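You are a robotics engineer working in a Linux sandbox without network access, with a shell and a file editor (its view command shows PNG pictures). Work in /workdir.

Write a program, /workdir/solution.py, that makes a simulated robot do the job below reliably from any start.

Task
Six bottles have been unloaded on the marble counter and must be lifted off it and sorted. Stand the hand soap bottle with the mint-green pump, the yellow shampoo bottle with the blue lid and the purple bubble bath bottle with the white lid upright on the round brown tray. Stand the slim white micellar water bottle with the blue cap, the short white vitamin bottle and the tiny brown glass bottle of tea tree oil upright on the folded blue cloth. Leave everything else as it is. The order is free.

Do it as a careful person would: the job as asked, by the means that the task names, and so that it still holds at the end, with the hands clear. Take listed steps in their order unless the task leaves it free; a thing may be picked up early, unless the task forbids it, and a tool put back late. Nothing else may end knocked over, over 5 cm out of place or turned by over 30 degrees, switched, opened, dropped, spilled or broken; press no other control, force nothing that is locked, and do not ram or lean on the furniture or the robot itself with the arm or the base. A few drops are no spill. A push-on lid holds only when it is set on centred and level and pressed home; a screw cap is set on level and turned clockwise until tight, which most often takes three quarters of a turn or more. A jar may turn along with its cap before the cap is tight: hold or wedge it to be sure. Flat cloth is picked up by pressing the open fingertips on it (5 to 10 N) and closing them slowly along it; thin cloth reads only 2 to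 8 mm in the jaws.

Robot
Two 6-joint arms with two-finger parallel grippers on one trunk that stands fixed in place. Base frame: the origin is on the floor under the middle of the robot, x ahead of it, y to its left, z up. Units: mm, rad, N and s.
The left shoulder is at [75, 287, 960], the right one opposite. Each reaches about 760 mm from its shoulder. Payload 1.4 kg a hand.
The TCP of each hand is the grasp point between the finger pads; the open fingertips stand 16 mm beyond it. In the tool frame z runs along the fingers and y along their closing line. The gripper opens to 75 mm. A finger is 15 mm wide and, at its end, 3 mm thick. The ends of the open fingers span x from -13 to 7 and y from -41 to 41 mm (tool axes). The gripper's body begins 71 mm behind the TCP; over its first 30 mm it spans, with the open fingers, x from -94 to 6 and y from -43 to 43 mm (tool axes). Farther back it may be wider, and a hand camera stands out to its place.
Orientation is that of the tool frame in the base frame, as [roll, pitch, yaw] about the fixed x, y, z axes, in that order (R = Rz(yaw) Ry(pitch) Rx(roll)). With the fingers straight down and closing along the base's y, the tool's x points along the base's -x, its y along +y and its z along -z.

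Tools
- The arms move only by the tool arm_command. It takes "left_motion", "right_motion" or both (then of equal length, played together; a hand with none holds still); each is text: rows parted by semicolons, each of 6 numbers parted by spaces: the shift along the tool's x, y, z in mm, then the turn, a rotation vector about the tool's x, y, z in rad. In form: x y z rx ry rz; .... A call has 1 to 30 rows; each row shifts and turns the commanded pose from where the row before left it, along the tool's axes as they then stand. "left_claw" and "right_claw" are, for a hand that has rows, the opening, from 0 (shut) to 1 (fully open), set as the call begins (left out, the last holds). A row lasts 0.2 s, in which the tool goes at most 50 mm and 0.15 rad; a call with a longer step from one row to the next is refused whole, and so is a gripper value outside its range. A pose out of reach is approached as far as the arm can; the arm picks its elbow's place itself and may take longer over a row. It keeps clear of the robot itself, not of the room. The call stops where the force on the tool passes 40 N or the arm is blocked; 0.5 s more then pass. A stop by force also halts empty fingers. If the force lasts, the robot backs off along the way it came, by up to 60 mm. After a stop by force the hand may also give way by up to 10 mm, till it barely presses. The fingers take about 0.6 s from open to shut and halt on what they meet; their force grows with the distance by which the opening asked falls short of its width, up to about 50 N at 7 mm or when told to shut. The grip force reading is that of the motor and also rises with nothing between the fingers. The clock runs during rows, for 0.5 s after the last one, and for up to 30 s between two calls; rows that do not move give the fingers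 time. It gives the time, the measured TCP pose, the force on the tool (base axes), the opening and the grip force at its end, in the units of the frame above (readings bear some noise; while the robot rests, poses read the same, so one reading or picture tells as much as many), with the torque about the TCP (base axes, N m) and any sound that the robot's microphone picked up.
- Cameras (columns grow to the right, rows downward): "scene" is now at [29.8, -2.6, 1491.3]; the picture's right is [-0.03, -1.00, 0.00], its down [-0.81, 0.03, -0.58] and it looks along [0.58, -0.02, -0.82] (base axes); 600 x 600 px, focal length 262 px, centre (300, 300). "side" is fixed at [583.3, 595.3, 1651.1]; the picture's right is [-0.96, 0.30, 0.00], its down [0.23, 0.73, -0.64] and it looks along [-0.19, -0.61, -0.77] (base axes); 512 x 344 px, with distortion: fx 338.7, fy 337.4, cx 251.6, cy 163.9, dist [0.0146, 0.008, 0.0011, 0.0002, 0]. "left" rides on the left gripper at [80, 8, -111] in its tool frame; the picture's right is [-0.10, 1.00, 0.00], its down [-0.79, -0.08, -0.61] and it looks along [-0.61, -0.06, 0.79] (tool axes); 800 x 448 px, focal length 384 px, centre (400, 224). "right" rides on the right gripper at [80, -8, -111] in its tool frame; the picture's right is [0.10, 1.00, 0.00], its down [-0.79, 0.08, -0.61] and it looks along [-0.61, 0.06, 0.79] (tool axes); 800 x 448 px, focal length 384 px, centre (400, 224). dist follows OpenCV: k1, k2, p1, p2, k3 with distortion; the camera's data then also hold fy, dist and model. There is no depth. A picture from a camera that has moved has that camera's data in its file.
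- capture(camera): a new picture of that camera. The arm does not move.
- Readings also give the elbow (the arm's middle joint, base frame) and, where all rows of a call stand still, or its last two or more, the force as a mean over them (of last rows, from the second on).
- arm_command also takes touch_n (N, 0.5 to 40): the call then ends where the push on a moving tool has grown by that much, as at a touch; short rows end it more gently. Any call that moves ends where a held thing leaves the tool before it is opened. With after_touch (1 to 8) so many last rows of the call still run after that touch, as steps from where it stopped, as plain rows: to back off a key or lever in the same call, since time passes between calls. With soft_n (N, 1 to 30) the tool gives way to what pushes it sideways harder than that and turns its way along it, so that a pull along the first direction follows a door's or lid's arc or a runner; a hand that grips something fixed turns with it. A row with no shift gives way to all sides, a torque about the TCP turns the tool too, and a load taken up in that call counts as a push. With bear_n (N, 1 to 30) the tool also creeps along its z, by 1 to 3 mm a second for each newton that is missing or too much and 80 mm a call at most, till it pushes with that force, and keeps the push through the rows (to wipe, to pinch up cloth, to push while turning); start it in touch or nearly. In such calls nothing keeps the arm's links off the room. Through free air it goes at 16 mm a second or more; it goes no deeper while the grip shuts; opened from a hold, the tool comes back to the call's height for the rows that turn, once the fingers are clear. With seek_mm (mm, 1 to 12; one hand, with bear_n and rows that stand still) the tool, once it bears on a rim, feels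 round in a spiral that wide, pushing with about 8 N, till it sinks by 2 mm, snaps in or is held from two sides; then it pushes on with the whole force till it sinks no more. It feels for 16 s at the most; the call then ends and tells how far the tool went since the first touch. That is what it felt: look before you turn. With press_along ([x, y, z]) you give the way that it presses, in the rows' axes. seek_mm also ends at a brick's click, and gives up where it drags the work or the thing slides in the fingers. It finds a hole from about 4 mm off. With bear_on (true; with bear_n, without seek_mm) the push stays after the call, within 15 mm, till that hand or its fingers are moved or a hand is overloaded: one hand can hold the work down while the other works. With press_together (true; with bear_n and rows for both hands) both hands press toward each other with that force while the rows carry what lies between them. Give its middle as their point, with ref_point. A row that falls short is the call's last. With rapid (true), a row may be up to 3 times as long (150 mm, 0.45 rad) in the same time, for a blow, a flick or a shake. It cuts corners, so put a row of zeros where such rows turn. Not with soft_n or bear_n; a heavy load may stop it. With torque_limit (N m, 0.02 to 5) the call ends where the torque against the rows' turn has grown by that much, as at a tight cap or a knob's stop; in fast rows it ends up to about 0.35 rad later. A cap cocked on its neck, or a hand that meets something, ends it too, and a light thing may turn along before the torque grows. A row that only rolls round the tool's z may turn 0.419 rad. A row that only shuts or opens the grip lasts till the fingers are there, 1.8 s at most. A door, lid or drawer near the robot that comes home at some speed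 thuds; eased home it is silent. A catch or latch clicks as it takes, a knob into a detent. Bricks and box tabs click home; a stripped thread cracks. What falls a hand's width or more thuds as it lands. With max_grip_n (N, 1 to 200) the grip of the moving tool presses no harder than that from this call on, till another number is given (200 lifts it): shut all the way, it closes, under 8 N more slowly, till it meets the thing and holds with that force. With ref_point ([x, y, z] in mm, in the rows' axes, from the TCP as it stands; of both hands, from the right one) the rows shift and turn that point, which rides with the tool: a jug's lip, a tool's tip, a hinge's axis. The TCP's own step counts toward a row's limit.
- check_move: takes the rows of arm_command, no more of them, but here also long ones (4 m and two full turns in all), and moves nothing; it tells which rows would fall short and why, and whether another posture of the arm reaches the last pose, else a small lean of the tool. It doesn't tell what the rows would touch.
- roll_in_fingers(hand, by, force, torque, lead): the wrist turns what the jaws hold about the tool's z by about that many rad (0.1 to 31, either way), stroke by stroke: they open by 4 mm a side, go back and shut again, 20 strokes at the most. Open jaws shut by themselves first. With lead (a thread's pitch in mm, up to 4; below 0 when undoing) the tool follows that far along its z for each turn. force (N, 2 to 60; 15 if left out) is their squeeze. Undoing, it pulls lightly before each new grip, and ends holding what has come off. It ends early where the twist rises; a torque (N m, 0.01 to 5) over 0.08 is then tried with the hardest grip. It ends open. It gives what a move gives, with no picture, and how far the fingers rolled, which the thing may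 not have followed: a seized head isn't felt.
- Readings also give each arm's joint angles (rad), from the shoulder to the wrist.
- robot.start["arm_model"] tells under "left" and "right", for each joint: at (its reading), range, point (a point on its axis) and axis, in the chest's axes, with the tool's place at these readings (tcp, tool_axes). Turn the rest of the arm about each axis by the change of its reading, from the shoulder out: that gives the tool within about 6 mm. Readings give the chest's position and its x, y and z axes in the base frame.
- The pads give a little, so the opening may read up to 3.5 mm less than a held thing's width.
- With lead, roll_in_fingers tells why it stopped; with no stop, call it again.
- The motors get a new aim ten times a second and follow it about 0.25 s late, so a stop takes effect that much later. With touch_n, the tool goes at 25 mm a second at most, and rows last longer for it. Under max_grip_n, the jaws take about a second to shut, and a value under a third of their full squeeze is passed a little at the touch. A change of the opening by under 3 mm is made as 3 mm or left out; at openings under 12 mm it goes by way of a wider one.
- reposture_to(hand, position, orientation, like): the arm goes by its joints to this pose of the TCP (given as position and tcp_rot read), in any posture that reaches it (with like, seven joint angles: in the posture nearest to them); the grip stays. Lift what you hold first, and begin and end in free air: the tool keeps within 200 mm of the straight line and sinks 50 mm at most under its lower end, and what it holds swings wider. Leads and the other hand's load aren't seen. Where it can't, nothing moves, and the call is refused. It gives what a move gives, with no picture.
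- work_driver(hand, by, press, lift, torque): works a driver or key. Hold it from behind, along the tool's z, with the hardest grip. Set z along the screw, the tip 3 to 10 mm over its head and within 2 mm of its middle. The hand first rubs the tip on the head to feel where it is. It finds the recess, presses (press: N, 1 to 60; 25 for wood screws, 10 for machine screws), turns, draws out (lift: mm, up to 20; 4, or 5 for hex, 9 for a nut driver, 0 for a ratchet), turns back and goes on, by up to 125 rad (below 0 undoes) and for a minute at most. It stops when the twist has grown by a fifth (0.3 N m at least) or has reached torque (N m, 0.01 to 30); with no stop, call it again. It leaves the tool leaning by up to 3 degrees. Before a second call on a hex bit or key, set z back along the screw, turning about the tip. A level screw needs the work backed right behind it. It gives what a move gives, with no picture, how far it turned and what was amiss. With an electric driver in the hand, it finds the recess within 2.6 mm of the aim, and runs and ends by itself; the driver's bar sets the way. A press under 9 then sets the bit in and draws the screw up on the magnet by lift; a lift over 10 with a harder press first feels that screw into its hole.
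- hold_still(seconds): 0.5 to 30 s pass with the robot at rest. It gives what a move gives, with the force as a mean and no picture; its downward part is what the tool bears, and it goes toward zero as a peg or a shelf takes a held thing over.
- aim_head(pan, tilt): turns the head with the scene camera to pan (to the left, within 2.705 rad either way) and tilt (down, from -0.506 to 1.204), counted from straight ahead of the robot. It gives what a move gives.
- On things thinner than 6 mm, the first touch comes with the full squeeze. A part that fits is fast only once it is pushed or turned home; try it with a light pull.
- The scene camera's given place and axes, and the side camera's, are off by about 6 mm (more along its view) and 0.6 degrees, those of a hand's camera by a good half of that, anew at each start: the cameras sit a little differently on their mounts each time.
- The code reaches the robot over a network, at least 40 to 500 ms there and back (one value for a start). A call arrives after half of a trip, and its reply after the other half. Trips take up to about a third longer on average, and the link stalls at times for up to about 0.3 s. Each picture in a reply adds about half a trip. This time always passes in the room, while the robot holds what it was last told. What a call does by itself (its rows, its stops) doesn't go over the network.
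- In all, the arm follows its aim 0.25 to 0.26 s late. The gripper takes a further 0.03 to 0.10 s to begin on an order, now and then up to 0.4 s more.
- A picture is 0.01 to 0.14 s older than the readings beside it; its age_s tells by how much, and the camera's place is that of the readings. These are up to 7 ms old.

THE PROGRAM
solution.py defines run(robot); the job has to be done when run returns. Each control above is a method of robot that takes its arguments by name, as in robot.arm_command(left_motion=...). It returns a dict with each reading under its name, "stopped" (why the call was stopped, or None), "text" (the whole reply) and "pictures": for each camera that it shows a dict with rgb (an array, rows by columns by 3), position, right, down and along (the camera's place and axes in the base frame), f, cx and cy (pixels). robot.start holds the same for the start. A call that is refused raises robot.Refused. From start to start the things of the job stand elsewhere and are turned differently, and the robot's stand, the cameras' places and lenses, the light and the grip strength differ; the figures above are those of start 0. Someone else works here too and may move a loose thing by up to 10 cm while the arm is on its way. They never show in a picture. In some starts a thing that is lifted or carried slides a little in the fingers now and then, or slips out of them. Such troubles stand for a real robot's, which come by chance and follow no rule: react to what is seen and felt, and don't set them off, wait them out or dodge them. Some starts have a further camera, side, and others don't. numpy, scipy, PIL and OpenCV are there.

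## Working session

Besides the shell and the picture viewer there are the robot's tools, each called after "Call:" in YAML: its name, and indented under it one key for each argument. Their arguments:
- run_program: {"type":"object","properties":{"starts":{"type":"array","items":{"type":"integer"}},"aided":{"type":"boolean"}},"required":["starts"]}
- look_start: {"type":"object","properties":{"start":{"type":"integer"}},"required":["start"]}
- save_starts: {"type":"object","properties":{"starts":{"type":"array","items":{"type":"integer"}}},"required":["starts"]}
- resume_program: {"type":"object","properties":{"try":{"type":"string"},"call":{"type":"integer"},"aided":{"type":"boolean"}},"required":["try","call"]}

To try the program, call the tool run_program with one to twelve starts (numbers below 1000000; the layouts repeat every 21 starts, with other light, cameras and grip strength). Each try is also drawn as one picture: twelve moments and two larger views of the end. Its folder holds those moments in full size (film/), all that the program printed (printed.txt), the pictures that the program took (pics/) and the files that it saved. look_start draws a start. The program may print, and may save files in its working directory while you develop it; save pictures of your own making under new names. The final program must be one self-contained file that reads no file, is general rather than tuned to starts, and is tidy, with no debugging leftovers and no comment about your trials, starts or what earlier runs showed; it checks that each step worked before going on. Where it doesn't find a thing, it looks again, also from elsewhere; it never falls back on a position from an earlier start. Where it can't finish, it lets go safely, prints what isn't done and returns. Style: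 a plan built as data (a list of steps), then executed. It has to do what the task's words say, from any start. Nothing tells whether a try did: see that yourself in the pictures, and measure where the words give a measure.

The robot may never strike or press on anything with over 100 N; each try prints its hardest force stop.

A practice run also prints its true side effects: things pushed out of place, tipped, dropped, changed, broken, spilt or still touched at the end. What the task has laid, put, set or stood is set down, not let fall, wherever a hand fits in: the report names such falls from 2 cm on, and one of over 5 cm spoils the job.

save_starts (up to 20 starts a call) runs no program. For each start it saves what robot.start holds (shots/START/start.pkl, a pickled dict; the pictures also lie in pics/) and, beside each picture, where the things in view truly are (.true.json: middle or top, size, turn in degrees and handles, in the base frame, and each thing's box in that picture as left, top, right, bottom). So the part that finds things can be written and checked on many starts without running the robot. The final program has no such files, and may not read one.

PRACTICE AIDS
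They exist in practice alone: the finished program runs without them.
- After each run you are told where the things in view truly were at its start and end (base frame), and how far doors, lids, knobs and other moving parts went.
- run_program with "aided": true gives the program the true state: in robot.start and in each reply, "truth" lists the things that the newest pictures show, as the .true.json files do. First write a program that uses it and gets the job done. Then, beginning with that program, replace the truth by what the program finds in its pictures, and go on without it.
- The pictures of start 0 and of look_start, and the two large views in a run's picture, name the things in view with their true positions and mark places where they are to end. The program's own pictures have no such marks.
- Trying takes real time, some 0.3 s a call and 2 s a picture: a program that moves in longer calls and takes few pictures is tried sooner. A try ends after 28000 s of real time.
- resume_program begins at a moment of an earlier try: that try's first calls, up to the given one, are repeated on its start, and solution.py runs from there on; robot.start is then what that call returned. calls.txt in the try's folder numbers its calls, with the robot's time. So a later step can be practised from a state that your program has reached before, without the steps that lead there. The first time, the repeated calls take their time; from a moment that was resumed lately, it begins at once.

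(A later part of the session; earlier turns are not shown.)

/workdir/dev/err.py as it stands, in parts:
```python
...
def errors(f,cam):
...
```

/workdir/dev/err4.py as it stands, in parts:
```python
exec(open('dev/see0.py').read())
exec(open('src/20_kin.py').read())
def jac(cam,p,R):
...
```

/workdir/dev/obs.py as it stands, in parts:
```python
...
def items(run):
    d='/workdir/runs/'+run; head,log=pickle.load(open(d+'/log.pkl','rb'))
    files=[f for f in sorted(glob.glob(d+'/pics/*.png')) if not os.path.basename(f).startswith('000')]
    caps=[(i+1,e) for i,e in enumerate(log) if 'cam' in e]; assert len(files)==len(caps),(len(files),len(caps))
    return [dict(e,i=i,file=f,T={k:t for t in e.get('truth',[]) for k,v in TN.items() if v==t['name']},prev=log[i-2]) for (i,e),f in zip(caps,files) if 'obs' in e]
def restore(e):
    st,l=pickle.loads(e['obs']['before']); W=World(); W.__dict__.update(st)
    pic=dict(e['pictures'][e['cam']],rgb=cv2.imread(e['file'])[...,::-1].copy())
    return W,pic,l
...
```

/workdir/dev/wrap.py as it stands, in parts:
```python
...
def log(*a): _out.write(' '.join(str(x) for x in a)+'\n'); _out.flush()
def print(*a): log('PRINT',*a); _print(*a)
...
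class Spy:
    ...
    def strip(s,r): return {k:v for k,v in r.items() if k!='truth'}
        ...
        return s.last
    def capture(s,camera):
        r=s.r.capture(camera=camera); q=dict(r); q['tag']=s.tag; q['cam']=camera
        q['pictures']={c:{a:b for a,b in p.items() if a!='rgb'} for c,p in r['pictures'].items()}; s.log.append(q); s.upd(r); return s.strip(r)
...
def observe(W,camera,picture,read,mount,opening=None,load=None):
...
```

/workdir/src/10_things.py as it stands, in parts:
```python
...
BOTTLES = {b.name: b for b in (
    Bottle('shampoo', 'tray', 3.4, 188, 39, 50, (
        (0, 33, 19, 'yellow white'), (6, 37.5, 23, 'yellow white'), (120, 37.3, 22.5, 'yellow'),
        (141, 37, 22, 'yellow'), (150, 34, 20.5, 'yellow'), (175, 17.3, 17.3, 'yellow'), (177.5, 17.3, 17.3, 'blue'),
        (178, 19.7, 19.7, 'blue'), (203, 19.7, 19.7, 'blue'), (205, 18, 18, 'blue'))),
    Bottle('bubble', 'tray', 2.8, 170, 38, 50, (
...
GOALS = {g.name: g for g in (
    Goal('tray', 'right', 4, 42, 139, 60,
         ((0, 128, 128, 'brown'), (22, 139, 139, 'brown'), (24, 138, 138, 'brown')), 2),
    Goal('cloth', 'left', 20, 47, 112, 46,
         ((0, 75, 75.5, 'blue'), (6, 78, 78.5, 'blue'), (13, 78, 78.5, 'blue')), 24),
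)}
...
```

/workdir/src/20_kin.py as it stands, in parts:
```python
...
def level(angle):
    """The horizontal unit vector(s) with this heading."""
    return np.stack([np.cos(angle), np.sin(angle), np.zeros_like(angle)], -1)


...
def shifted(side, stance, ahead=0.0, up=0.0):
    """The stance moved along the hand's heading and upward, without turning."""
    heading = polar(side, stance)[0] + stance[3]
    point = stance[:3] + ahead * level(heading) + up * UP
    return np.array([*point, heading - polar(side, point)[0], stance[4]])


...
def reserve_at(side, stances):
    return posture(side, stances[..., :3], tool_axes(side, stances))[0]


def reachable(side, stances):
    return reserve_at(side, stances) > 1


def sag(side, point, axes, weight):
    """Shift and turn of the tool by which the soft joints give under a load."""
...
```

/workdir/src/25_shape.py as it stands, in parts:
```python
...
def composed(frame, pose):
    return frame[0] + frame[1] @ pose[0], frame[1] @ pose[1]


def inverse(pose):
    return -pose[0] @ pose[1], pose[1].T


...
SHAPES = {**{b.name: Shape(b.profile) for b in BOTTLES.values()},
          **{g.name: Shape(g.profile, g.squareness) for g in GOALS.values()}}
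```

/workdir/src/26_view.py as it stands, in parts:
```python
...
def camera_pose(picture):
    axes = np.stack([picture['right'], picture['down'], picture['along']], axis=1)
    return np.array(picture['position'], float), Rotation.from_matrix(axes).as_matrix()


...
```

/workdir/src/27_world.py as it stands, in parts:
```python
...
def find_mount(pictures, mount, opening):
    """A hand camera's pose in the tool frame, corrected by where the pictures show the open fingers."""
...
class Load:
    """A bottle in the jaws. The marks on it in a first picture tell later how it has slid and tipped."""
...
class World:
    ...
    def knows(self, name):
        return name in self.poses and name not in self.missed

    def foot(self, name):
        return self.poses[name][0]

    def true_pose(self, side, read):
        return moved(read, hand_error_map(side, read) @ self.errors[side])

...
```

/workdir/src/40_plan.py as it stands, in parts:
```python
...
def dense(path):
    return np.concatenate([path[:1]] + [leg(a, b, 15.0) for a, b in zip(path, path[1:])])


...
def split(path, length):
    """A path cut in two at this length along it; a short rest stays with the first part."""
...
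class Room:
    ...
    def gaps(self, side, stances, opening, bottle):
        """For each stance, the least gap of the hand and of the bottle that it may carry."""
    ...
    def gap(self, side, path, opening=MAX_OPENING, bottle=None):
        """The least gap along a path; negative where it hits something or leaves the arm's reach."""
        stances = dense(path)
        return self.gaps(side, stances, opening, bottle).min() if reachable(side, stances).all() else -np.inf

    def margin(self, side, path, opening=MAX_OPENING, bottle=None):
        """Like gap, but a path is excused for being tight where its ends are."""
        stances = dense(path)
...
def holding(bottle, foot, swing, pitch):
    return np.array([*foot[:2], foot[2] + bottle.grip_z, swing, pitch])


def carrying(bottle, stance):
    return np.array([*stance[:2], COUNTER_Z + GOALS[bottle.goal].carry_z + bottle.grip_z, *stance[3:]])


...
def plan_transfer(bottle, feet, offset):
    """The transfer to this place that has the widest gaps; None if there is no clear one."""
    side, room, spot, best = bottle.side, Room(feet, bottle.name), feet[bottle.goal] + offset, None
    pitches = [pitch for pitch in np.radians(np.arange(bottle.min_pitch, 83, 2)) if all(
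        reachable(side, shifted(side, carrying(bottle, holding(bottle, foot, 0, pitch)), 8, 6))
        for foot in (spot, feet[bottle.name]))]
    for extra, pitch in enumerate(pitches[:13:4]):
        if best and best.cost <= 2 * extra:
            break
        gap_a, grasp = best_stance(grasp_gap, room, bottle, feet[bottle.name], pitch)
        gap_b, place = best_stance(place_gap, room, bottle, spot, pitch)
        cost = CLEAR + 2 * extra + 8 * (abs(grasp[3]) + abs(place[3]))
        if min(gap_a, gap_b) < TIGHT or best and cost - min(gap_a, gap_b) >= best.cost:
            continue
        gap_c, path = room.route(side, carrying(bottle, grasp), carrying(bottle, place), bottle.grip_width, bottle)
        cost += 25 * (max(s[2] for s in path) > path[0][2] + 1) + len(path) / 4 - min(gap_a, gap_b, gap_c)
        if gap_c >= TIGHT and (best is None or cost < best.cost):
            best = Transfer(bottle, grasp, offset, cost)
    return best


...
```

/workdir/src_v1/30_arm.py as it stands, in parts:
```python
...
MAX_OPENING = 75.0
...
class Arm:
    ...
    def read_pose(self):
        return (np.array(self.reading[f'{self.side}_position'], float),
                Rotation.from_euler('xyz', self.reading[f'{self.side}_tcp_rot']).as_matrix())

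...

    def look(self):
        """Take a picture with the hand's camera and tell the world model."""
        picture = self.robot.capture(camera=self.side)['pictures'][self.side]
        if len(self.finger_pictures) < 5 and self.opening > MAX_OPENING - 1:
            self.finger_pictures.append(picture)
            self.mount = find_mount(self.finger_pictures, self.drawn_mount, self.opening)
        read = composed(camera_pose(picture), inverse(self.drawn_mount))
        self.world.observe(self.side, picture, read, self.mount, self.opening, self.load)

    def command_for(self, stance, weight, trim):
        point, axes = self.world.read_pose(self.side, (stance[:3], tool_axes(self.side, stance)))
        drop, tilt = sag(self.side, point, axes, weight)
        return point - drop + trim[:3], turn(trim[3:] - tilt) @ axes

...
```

```bash
cd /workdir && python3 - <<'E'
p='src/40_plan.py'; s=open(p).read()
s=s.replace("if reachable(side, stances).all() else -np.inf","if reserve_at(side, stances).min() > 0.4 else -np.inf")
s=s.replace('''        reachable(side, shifted(side, carrying(bottle, holding(bottle, foot, 0, pitch)), 8, 6))
''','''        reserve_at(side, shifted(side, carrying(bottle, holding(bottle, foot, 0, pitch)), 8, 6)) > 1
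''')
s=s.replace('''        stances = dense(path)
        return self.gaps(side, stances, opening, bottle).min() if reserve_at(side, stances).min() > 0.4 else -np.inf
''','''        stances = dense(path)
        if reserve_at(side, stances).min() < 0.4:
            return -np.inf
        return self.gaps(side, stances, opening, bottle).min()
''')
open(p,'w').write(s)
p='src/20_kin.py'; s=open(p).read()
s=s.replace('''def reachable(side, stances):
    return reserve_at(side, stances) > 1


''','')
open(p,'w').write(s)
p='src/30_arm.py'; s=open(p).read()
a=s.index('    def look(self)'); b=s.index('    def command_for')
s=s[:a]+'''    def steady_picture(self):
        """A picture of the hand's camera once the arm is at rest, and the tool's read pose in it."""
        for _ in range(4):
            picture = self.robot.capture(camera=self.side)['pictures'][self.side]
            read = composed(camera_pose(picture), inverse(self.drawn_mount))
            if np.linalg.norm(read[0] - self.read_pose()[0]) < 3:
                break
            self.reading = self.robot.hold_still(seconds=0.5)
        return picture, read

    def look(self):
        """Take a picture with the hand's camera and tell the world model."""
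        picture, read = self.steady_picture()
        if len(self.finger_pictures) < 5 and self.opening > MAX_OPENING - 1:
            self.finger_pictures.append(picture)
            self.mount = find_mount(self.finger_pictures, self.drawn_mount, self.opening)
        self.world.observe(self.side, picture, read, self.mount, self.opening, self.load)

'''+s[b:]
open(p,'w').write(s)
p='dev/wrap.py'; s=open(p).read()
s=s.replace("    def capture(s,camera):","    def hold_still(s,**k):\n        s.last=s.strip(s.r.hold_still(**k)); log('   PRINT hold still',len(s.log)); return s.last\n    def capture(s,camera):")
open(p,'w').write(s)
E
grep -n "reachable" src/*.py
cat > dev/movetest.py <<'E'
"""shift the belief of a thing and see whether one picture recovers it"""
exec(open('/workdir/dev/obs.py').read())
import collections
rng=np.random.default_rng(int(sys.argv[1])); C=collections.defaultdict(collections.Counter)
for run in sys.argv[2:]:
  its=items(run)
  for k,e in enumerate(its):
    kind=e['tag'].split(' (')[0]; b=e['tag'].split('(')[1][:-1]
    if kind not in('size up','approach','grip','carry') or rng.random()>.4: continue
    W,pic,l=restore(e); o=e['obs']
    if kind=='grip' and l: continue
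    n=BOTTLES[b].goal if kind=='carry' or kind=='size up' and rng.random()<.4 else b
    load=l and Load(BOTTLES[l[0]],l[1]); true=W.foot(n).copy(); d=rng.uniform(15,100)*level(rng.uniform(0,6.3))
    if any(np.linalg.norm((true+d-W.foot(m))[:2])<SHAPES[n].radius+SHAPES[m].radius for m in W.poses if m!=n and (m in BOTTLES)==(n in BOTTLES)): continue
    W.poses[n]=(true+d,W.poses[n][1]); others={m:W.foot(m).copy() for m in W.poses if m!=n}; err0=W.errors[e['cam']].copy(); f0=W.true_pose(e['cam'],o['read'])
    W.observe(e['cam'],pic,o['read'],o['mount'],o['opening'],load); f1=W.true_pose(e['cam'],o['read'])
    err=np.linalg.norm((W.foot(n)-true)[:2]) if n in W.poses else -1
    res='missed' if not W.knows(n) else 'unseen' if n not in W.seen else 'found' if err<(9 if n in BOTTLES else 15) else 'WRONG'
    harm=[m for m in others if not W.knows(m) or np.linalg.norm(W.foot(m)-others[m])>15]
    C[kind+(' goal' if n in GOALS else '')][res]+=1
    if res=='WRONG' or harm or np.linalg.norm(f1[0]-f0[0])>7 or res=='unseen' and n in BOTTLES: print(run,e['i'],e['tag'],n,d[:2],res,'%.0f'%err,harm,'hand %.0f'%np.linalg.norm(f1[0]-f0[0]),flush=True)
for k,v in C.items(): print(k,dict(v))
E
export OMP_NUM_THREADS=1 OPENBLAS_NUM_THREADS=1; (timeout 550 python3 dev/movetest.py 1 011_start2{1,2,3,4,5,6} > /tmp/a.txt &  timeout 550 python3 dev/movetest.py 2 011_start{27,28,29,30,31,32} > /tmp/b.txt; wait); cat /tmp/a.txt /tmp/b.txt
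```

```text
011_start21 19 approach (bubble) bubble [-36.7  88.3] unseen 96 [] hand 1
011_start21 59 approach (shampoo) shampoo [-15.3  77.3] unseen 79 ['soap'] hand 1
011_start21 144 approach (vitamin) vitamin [29.7 77.7] unseen 83 [] hand 1
011_start21 160 carry (vitamin) cloth [ -9.4 -12.5] WRONG 15 [] hand 1
011_start21 185 grip (oil) oil [ 44.7 -33.7] WRONG 56 [] hand 3
011_start23 24 grip (shampoo) shampoo [-1.  81.5] unseen 81 [] hand 1
011_start24 60 approach (bubble) bubble [ 4.6 18.9] unseen 19 [] hand 0
011_start24 62 approach (bubble) bubble [98.6  1.7] unseen 98 [] hand 1
011_start24 65 grip (bubble) bubble [-12.6 -15.5] unseen 20 [] hand 1
011_start24 104 approach (shampoo) shampoo [-56.4  -8.4] unseen 57 [] hand 1
011_start24 155 grip (soap) soap [-48.9  19.2] unseen 53 [] hand 3
011_start25 19 approach (bubble) bubble [-4.2 58.5] unseen 59 ['tray'] hand 1
011_start25 25 grip (bubble) bubble [-50.1   8.2] unseen 51 [] hand 2
011_start25 44 approach (bubble) bubble [-18.8  14.6] unseen 24 [] hand 0
011_start25 48 grip (bubble) bubble [-55.4 -28.3] unseen 62 [] hand 1
011_start25 107 approach (shampoo) shampoo [ 74.1 -15.7] WRONG 72 [] hand 2
011_start25 199 grip (vitamin) vitamin [-36.4 -73.8] unseen 82 [] hand 2
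011_start25 212 carry (vitamin) cloth [-1.5 41.5] WRONG 41 [] hand 1
011_start26 72 grip (bubble) bubble [19.3  9. ] WRONG 19 [] hand 2
011_start26 112 approach (soap) soap [-76.3   7.1] unseen 77 [] hand 1
011_start26 158 grip (vitamin) vitamin [-76.8  62.3] unseen 99 [] hand 1
approach {'unseen': 9, 'found': 28, 'missed': 1, 'WRONG': 1}
carry goal {'unseen': 43, 'WRONG': 2, 'found': 1}
size up {'found': 11}
grip {'missed': 2, 'WRONG': 2, 'found': 6, 'unseen': 7}
size up goal {'found': 1, 'unseen': 4}
011_start27 65 approach (shampoo) shampoo [-17.7  25.4] unseen 31 [] hand 1
011_start28 17 approach (bubble) bubble [40.1  2.5] WRONG 37 [] hand 3
011_start28 60 grip (shampoo) shampoo [-30.1 -12.9] unseen 33 [] hand 0
011_start28 139 grip (oil) oil [-15.3  59.7] found 2 ['bubble'] hand 2
011_start28 224 approach (vitamin) vitamin [ 67.5 -19.9] WRONG 70 [] hand 4
011_start28 230 grip (vitamin) vitamin [-25.3 -53.3] missed 59 ['oil'] hand 2
011_start29 28 grip (micellar) micellar [ 5.7 75.5] unseen 76 [] hand 1
011_start29 68 approach (shampoo) shampoo [-61.7 -55.4] unseen 83 [] hand 1
011_start29 70 approach (shampoo) shampoo [-55.5  80.4] unseen 98 [] hand 0
011_start29 118 approach (bubble) bubble [-60.8  25.4] unseen 66 ['micellar'] hand 1
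011_start29 122 grip (bubble) bubble [10. 18.] unseen 21 [] hand 0
011_start29 203 approach (oil) oil [-17.8  35.4] unseen 39 [] hand 1
011_start30 65 grip (bubble) bubble [ 1.8 46.2] unseen 46 [] hand 1
011_start30 106 approach (soap) soap [-56.4  61.2] unseen 83 [] hand 1
011_start30 112 grip (soap) soap [ -2.6 -22.7] unseen 23 [] hand 3
011_start30 166 carry (vitamin) cloth [-72.4  14.2] WRONG 72 [] hand 1
011_start31 18 approach (vitamin) vitamin [-35.6  93.5] unseen 100 [] hand 1
011_start31 108 grip (shampoo) shampoo [ 37.7 -69.4] unseen 79 [] hand 0
011_start31 148 approach (soap) soap [-12.9 -49.3] unseen 51 [] hand 1
011_start31 153 grip (soap) soap [-58.2  60.2] unseen 84 [] hand 3
011_start32 21 approach (bubble) bubble [-23.6 -46.4] unseen 52 [] hand 0
011_start32 24 grip (bubble) bubble [-74.2 -57.1] unseen 94 [] hand 1
011_start32 59 approach (shampoo) shampoo [-84.4  10.3] unseen 85 [] hand 1
011_start32 183 approach (oil) oil [-43.2 -87.6] unseen 98 ['soap'] hand 1
011_start32 227 grip (micellar) micellar [  1.5 -74.5] unseen 74 [] hand 1
size up goal {'unseen': 2}
approach {'found': 31, 'unseen': 11, 'WRONG': 2}
carry goal {'unseen': 35, 'WRONG': 1}
grip {'missed': 3, 'found': 5, 'unseen': 9}
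size up {'found': 6}
```

```bash
cd /workdir && wc -l src/*.py
```

```text
   11 src/00_head.py
  105 src/10_things.py
   98 src/20_kin.py
  111 src/25_shape.py
  170 src/26_view.py
  325 src/27_world.py
  154 src/30_arm.py
  295 src/40_plan.py
  307 src/50_job.py
 1576 total
```

```bash
cd /workdir && cat src/00_head.py src/10_things.py src/20_kin.py src/25_shape.py
```

```text
"""Sort six bottles from a counter onto a round tray and a folded cloth."""

import itertools
from contextlib import suppress
from dataclasses import dataclass
from typing import Callable

import cv2
import numpy as np
from scipy.spatial.transform import Rotation

# --------------------------------------------------------------------------
# The things of the job (mm, N, rad)
#
# A profile lists rings from the foot up: height, half width, half depth and
# the colour from that ring on.
# --------------------------------------------------------------------------

COUNTER_Z = 800.0
UP = np.array([0.0, 0.0, 1.0])


@dataclass(frozen=True)
class Bottle:
    name: str
    goal: str
    weight: float
    grip_z: float
    grip_width: float
    min_pitch: float    # of the hand, for the palm to pass the bottle's top
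    profile: tuple
    spout: float = 0.0  # reach of a nozzle from the axis

    @property
    def side(self):
        return GOALS[self.goal].side

    @property
    def height(self):
        return self.profile[-1][0]

    @property
    def radius(self):
        return max(self.spout, *(ring[1] for ring in self.profile))


BOTTLES = {b.name: b for b in (
    Bottle('shampoo', 'tray', 3.4, 188, 39, 50, (
        (0, 33, 19, 'yellow white'), (6, 37.5, 23, 'yellow white'), (120, 37.3, 22.5, 'yellow'),
        (141, 37, 22, 'yellow'), (150, 34, 20.5, 'yellow'), (175, 17.3, 17.3, 'yellow'), (177.5, 17.3, 17.3, 'blue'),
        (178, 19.7, 19.7, 'blue'), (203, 19.7, 19.7, 'blue'), (205, 18, 18, 'blue'))),
    Bottle('bubble', 'tray', 2.8, 170, 38, 50, (
        (0, 28.5, 18, 'purple'), (6, 33.3, 21.7, 'purple'), (20, 33.5, 22, 'purple white'),
        (40, 33.5, 22, 'purple white'), (70, 30.2, 20, 'purple white'), (95, 33.5, 22, 'purple'),
        (118, 33.3, 21.3, 'purple'), (130, 30, 19.5, 'purple'), (158, 16.2, 16.2, 'purple'), (160, 16.2, 16.2, 'white'),
        (160.5, 19.2, 19.2, 'white'), (184, 19.2, 19.2, 'white'), (186, 17.5, 17.5, 'white'))),
    Bottle('soap', 'tray', 3.2, 86, 64, 66, (
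        (0, 28, 28, 'straw'), (5, 32.2, 32.2, 'straw'), (82, 32.2, 32.2, 'green'), (100, 32, 32, 'green'),
        (111, 28, 28, 'green'), (122, 19.5, 19.5, 'white'), (123, 21.2, 21.2, 'white'), (142, 21.2, 21.2, 'white'),
        (147, 18, 18, 'white'), (149, 6.5, 6.5, 'white'), (164.5, 6.5, 6.5, 'mint'), (165, 12, 12, 'mint'),
        (180, 12, 12, 'mint'), (184, 16, 16, 'mint'), (191, 16, 16, 'mint'), (193, 12, 12, 'mint')), spout=37),
    Bottle('micellar', 'cloth', 1.7, 62, 48, 48, (
        (0, 20.5, 20.5, 'white'), (4, 24.2, 24.2, 'white'), (88, 24.2, 24.2, 'white'), (94, 22, 22, 'white'),
        (111, 11.2, 11.2, 'white'), (117.7, 11.2, 11.2, 'blue'), (118.2, 13.3, 13.3, 'blue'),
        (134, 13.3, 13.3, 'blue'), (136, 11.5, 11.5, 'blue'))),
    Bottle('oil', 'cloth', 0.6, 32, 32, 42, (
        (0, 14, 14, 'amber'), (3, 16, 16, 'tan'), (40, 16, 16, 'amber'), (46, 15, 15, 'amber'),
        (56, 9.7, 9.7, 'amber'), (65, 9.5, 9.5, 'black'), (65.5, 11.4, 11.4, 'black'), (81, 11.4, 11.4, 'black'),
        (82.6, 10, 10, 'black'))),
    Bottle('vitamin', 'cloth', 1.8, 46, 52, 46, (
        (0, 22.5, 22.5, 'white'), (4, 26.2, 26.2, 'white'), (60, 26, 26, 'white'), (66, 24.3, 24.3, 'white'),
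        (74, 19, 19, 'white'), (80.7, 19, 19, 'white'), (81.2, 21.5, 21.5, 'white'), (97, 21.5, 21.5, 'white'),
        (99, 19.5, 19.5, 'white'))),
)}


@dataclass(frozen=True)
class Goal:
    name: str
    side: str           # the arm that fills it
    floor: float        # height of the surface that the bottles stand on
    carry_z: float      # height of a bottle's foot on the way to it
    radius: float       # of the circle round its outline
    spread: float       # distance of the three standing places from its middle
    profile: tuple
    squareness: float   # 2 for a round outline, more for a square one

    @property
    def height(self):
        return max(self.floor, self.profile[-1][0])


GOALS = {g.name: g for g in (
    Goal('tray', 'right', 4, 42, 139, 60,
         ((0, 128, 128, 'brown'), (22, 139, 139, 'brown'), (24, 138, 138, 'brown')), 2),
    Goal('cloth', 'left', 20, 47, 112, 46,
         ((0, 75, 75.5, 'blue'), (6, 78, 78.5, 'blue'), (13, 78, 78.5, 'blue')), 24),
)}

# Mean and spread of tone, warmth and greenness, counted from the marble's.
COLOURS = {
    'marble': ((-0.15, 0.0, 0.0), (0.35, 0.075, 0.017)),
    'white': ((0.0, -0.21, -0.005), (0.33, 0.075, 0.017)),
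    'black': ((-1.3, -0.42, -0.015), (0.35, 0.10, 0.025)),
    'brown': ((-1.2, -0.10, -0.055), (0.32, 0.10, 0.03)),
    'amber': ((-0.8, -0.03, -0.035), (0.25, 0.14, 0.03)),
    'tan': ((-0.3, -0.12, -0.005), (0.25, 0.09, 0.025)),
    'blue': ((-0.7, -1.15, 0.13), (0.4, 0.25, 0.07)),
    'purple': ((-0.75, -0.67, -0.42), (0.35, 0.15, 0.12)),
    'yellow': ((-0.45, 1.2, 0.2), (0.32, 0.32, 0.08)),
    'straw': ((-0.15, 0.05, 0.053), (0.32, 0.09, 0.018)),
    'green': ((-0.37, -0.23, 0.13), (0.27, 0.08, 0.05)),
    'mint': ((-0.12, -0.41, 0.25), (0.33, 0.07, 0.04)),
}


# --------------------------------------------------------------------------
# Arm geometry
#
# A stance is [x, y, z, swing, pitch]: the grasp point, the hand's heading
# counted from the line out of the arm's base, and its lean from straight
# down. The jaws close level in every stance.
# --------------------------------------------------------------------------

ARM_BASE = {'left': np.array([60.0, 300.0]), 'right': np.array([60.0, -300.0])}
SHOULDER_Z, SHOULDER_OUT = 960.0, 20.0
UPPER_ARM, FOREARM, ELBOW_STRAIGHT = 264.0, 252.2, 3.382
STEADY_SPAN = 504.0     # from shoulder to wrist; an arm stretched farther sways
WRIST_LINK, HAND_LENGTH, HAND_OFFSET = 74.0, 166.3, 44.0
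STIFFNESS = np.array([80.0, 80.0, 80.0, 10.0, 10.0, 10.0]) * 1000   # N mm / rad


def unit(v):
    return v / np.linalg.norm(v, axis=-1, keepdims=True)


def dot(a, b):
    return np.sum(a * b, axis=-1)


def turn(rotvec):
    return Rotation.from_rotvec(rotvec).as_matrix()


def rotvec_of(matrix):
    return Rotation.from_matrix(matrix).as_rotvec()


def level(angle):
    """The horizontal unit vector(s) with this heading."""
    return np.stack([np.cos(angle), np.sin(angle), np.zeros_like(angle)], -1)


def polar(side, point):
    """Heading and distance of a point, seen from an arm's base."""
    d = np.asarray(point)[..., :2] - ARM_BASE[side]
    return np.arctan2(d[..., 1], d[..., 0]), np.hypot(d[..., 0], d[..., 1])


def stance_at(side, heading, distance, z, pitch, swing=0.0):
    return np.array([*(ARM_BASE[side] + distance * level(heading)[:2]), z, swing, pitch])


def shifted(side, stance, ahead=0.0, up=0.0):
    """The stance moved along the hand's heading and upward, without turning."""
    heading = polar(side, stance)[0] + stance[3]
    point = stance[:3] + ahead * level(heading) + up * UP
    return np.array([*point, heading - polar(side, point)[0], stance[4]])


def tool_axes(side, stances):
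    ahead = level(polar(side, stances)[0] + stances[..., 3])
    cos, sin = np.cos(stances[..., 4:]), np.sin(stances[..., 4:])
    return np.stack([-cos * ahead - sin * UP, np.cross(UP, ahead), sin * ahead - cos * UP], -1)


def posture(side, points, axes):
    """For tool poses: the reserve to the joints' stops (1 is ample), and the joints' places and axes."""
    x, z = axes[..., 0], axes[..., 2]
    hand = points - HAND_LENGTH * z - HAND_OFFSET * x
    out = level(polar(side, hand)[0])
    across = np.cross(UP, out)
    link = unit(z - dot(z, across)[..., None] * across)
    wrist = hand - WRIST_LINK * link
    shoulder = np.array([*ARM_BASE[side], SHOULDER_Z]) + SHOULDER_OUT * out
    ahead, above = dot(wrist - shoulder, out), (wrist - shoulder)[..., 2]
    span = np.hypot(ahead, above)

    def corner(a, b, opposite):
        return np.arccos(np.clip((a * a + b * b - opposite ** 2) / (2 * a * b), -1, 1))

    lean = np.pi / 2 - np.arctan2(above, ahead) - corner(UPPER_ARM, span, FOREARM)
    bend = ELBOW_STRAIGHT - corner(UPPER_ARM, FOREARM, span)
    nod = np.pi / 2 - np.arctan2(link[..., 2], dot(link, out)) - lean - bend
    elbow = shoulder + UPPER_ARM * (np.sin(lean)[..., None] * out + np.cos(lean)[..., None] * UP)
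    reserve = np.min([(STEADY_SPAN - span) / 8, (3.14 - bend) / 0.16, (lean + 1.45) / 0.15,
                      (1.57 - np.abs(nod)) / 0.12], axis=0)
    pivots = np.stack([shoulder - SHOULDER_OUT * out, shoulder, elbow, wrist, hand, hand], -2)
    hinges = np.stack([UP + 0 * out, across, across, across, np.cross(link, across), z], -2)
    return reserve, pivots, hinges


def reserve_at(side, stances):
    return posture(side, stances[..., :3], tool_axes(side, stances))[0]


def sag(side, point, axes, weight):
    """Shift and turn of the tool by which the soft joints give under a load."""
    _, pivots, hinges = posture(side, point, axes)
    swept = np.cross(hinges, point - pivots)
    give = -weight * swept[:, 2] / STIFFNESS
    return give @ swept, give @ hinges


# --------------------------------------------------------------------------
# Shapes. A pose is a pair: the middle of the foot, and the axes as columns.
# --------------------------------------------------------------------------

def moved(pose, twist):
    """A pose shifted by twist[:3] and turned about its own point by twist[3:]."""
    return pose[0] + twist[:3], turn(twist[3:]) @ pose[1]


def twist_between(a, b):
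    return np.concatenate([b[0] - a[0], rotvec_of(b[1] @ a[1].T)])


def composed(frame, pose):
    return frame[0] + frame[1] @ pose[0], frame[1] @ pose[1]


def inverse(pose):
    return -pose[0] @ pose[1], pose[1].T


def relative(frame, pose):
    return composed(inverse(frame), pose)


class Shape:
    """The facets of a profile, and what an eye sees of them (in the shape's own frame)."""

    def __init__(self, profile, squareness=2, sides=64):
        lid = (profile[-1][0] + 0.01, 0.01, 0.01)
        rings, colours = [], []
        for low, high in zip(profile, (*profile[1:], lid)):
            count = int(np.ceil(max(high[0] - low[0], abs(high[1] - low[1]) / 3) / 5))
            rings += list(np.linspace(low[:3], high[:3], count, endpoint=False))
            colours += [low[3]] * count
        self.rings, self.colours, self.squareness = np.array([*rings, lid]), np.array(colours), squareness
        section = level(np.linspace(0, 2 * np.pi, sides + 1))
        section /= np.linalg.norm(section, squareness, axis=1, keepdims=True)
        corners = self.rings[:, None, [1, 2, 0]] * (section + UP)
        self.corners = corners
        self.middles = (corners[:-1, :-1] + corners[1:, :-1] + corners[:-1, 1:] + corners[1:, 1:]) / 4
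        self.areas = np.cross(corners[:-1, 1:] - corners[1:, :-1], corners[1:, 1:] - corners[:-1, :-1]) / 2
        self.height, self.radius = lid[0], np.linalg.norm(corners[..., :2], axis=-1).max()
        is_round = squareness == 2 and profile[1][1] == profile[1][2]
        self.yaws = [0.0] if is_round else np.linspace(0, np.pi if squareness == 2 else np.pi / 2, 4, endpoint=False)

    def hides(self, points, eye):
        """Whether the shape lies between these points and the eye."""
        rays = unit(eye - points)
        flat = np.maximum(np.linalg.norm(rays[:, :2], axis=1), 1e-3)
        nearest = -dot(points[:, :2], rays[:, :2]) / flat ** 2
        first = np.maximum(nearest - self.radius / flat, 1.0)
        last = np.minimum.reduce([nearest + self.radius / flat, np.linalg.norm(eye - points, axis=1),
                                  np.where(rays[:, 2] > 1e-3, (self.height - points[:, 2]) / (rays[:, 2] + 1e-9), 1e4)])
        probes = points[:, None] + rays[:, None] * np.linspace(first, last, 20, axis=1)[..., None]
        halves = np.stack([np.interp(probes[..., 2], self.rings[:, 0], self.rings[:, i], 0, 0) for i in (1, 2)], -1)
        inside = np.linalg.norm(probes[..., :2] / np.maximum(halves - 0.8, 1e-3), self.squareness, axis=-1) < 1
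        return inside.any(1) & (last > first)

    def outline(self, eye):
        """The visible edges: their middles, their spans, the ways outward and the colours inside."""
        facing = dot(self.areas, eye - self.middles) > 0
        ring_a, side_a = np.nonzero(facing != np.roll(facing, 1, axis=1))
        ring_b, side_b = np.nonzero(facing != np.vstack([np.zeros_like(facing[:1]), facing[:-1]]))
        starts = np.concatenate([self.corners[ring_a, side_a], self.corners[ring_b, side_b]])
        spans = np.concatenate([self.corners[ring_a + 1, side_a], self.corners[ring_b, side_b + 1]]) - starts
        ring = np.concatenate([ring_a, ring_b - ~facing[ring_b, side_b]])
        side = np.concatenate([side_a - ~facing[ring_a, side_a], side_b])
        points = starts + spans / 2
        outward = unit(np.cross(spans, eye - points))
        outward *= np.sign(dot(outward, points - self.middles[ring, side]))[:, None]
        seen = ~self.hides(points, eye)
        return points[seen], spans[seen], outward[seen], self.colours[ring[seen]]

    def patches(self, eye, count=18):
        """Points spread over the visible faces: points, colours, and weights that favour small parts."""
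        shown = np.maximum(dot(self.areas, unit(eye - self.middles)) - 0.3 * np.linalg.norm(self.areas, axis=-1), 0)
        points, colours, weights = [], [], []
        for colour in np.unique(self.colours):
            summed = np.cumsum(shown * (self.colours == colour)[:, None])
            shares = (np.arange(count) + np.arange(1, count + 1) * 0.618 % 1) / count
            points.append(self.middles.reshape(-1, 3)[np.searchsorted(summed, shares * summed[-1])])
            colours += [colour] * count
            weights += [summed[-1] ** 0.3] * count
        points, colours, weights = np.concatenate(points), np.array(colours), np.array(weights)
        seen = (weights > 0) & ~self.hides(points, eye)
        return points[seen], colours[seen], weights[seen] / max(weights[seen].sum(), 1e-9)

    def skin(self, eye):
        """A close net of points on the side that faces the eye."""
        heights = np.arange(2, self.height - 2, 0.7)
        halves = np.stack([np.interp(heights, self.rings[:, 0], self.rings[:, i]) for i in (1, 2, 0)], -1)
        middle = np.arctan2(eye[1] * self.rings[1, 2], eye[0] * self.rings[1, 1])
        return (halves[:, None] * (level(middle + np.linspace(-0.95, 0.95, 19)) + UP)).reshape(-1, 3)

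    def stencil(self, eye):
        """Points that should show a colour (weight above 0) and points just outside that should not."""
        inner, inner_colours, inner_weights = self.patches(eye)
        points, spans, outward, colours = self.outline(eye)
        outer = points + outward * max(6.0, 0.12 * self.radius)
        free = ~self.hides(outer + 400 * unit(outer - eye), eye)
        summed = np.cumsum(np.linalg.norm(spans, axis=1) * free)
        chosen = np.searchsorted(summed, np.linspace(0.01, 0.99, 36) * summed[-1])
        return (np.concatenate([inner, outer[chosen]]), np.concatenate([inner_colours, colours[chosen]]),
                np.concatenate([inner_weights, np.full(len(chosen), -0.8 / len(chosen))]))


SHAPES = {**{b.name: Shape(b.profile) for b in BOTTLES.values()},
          **{g.name: Shape(g.profile, g.squareness) for g in GOALS.values()}}
```

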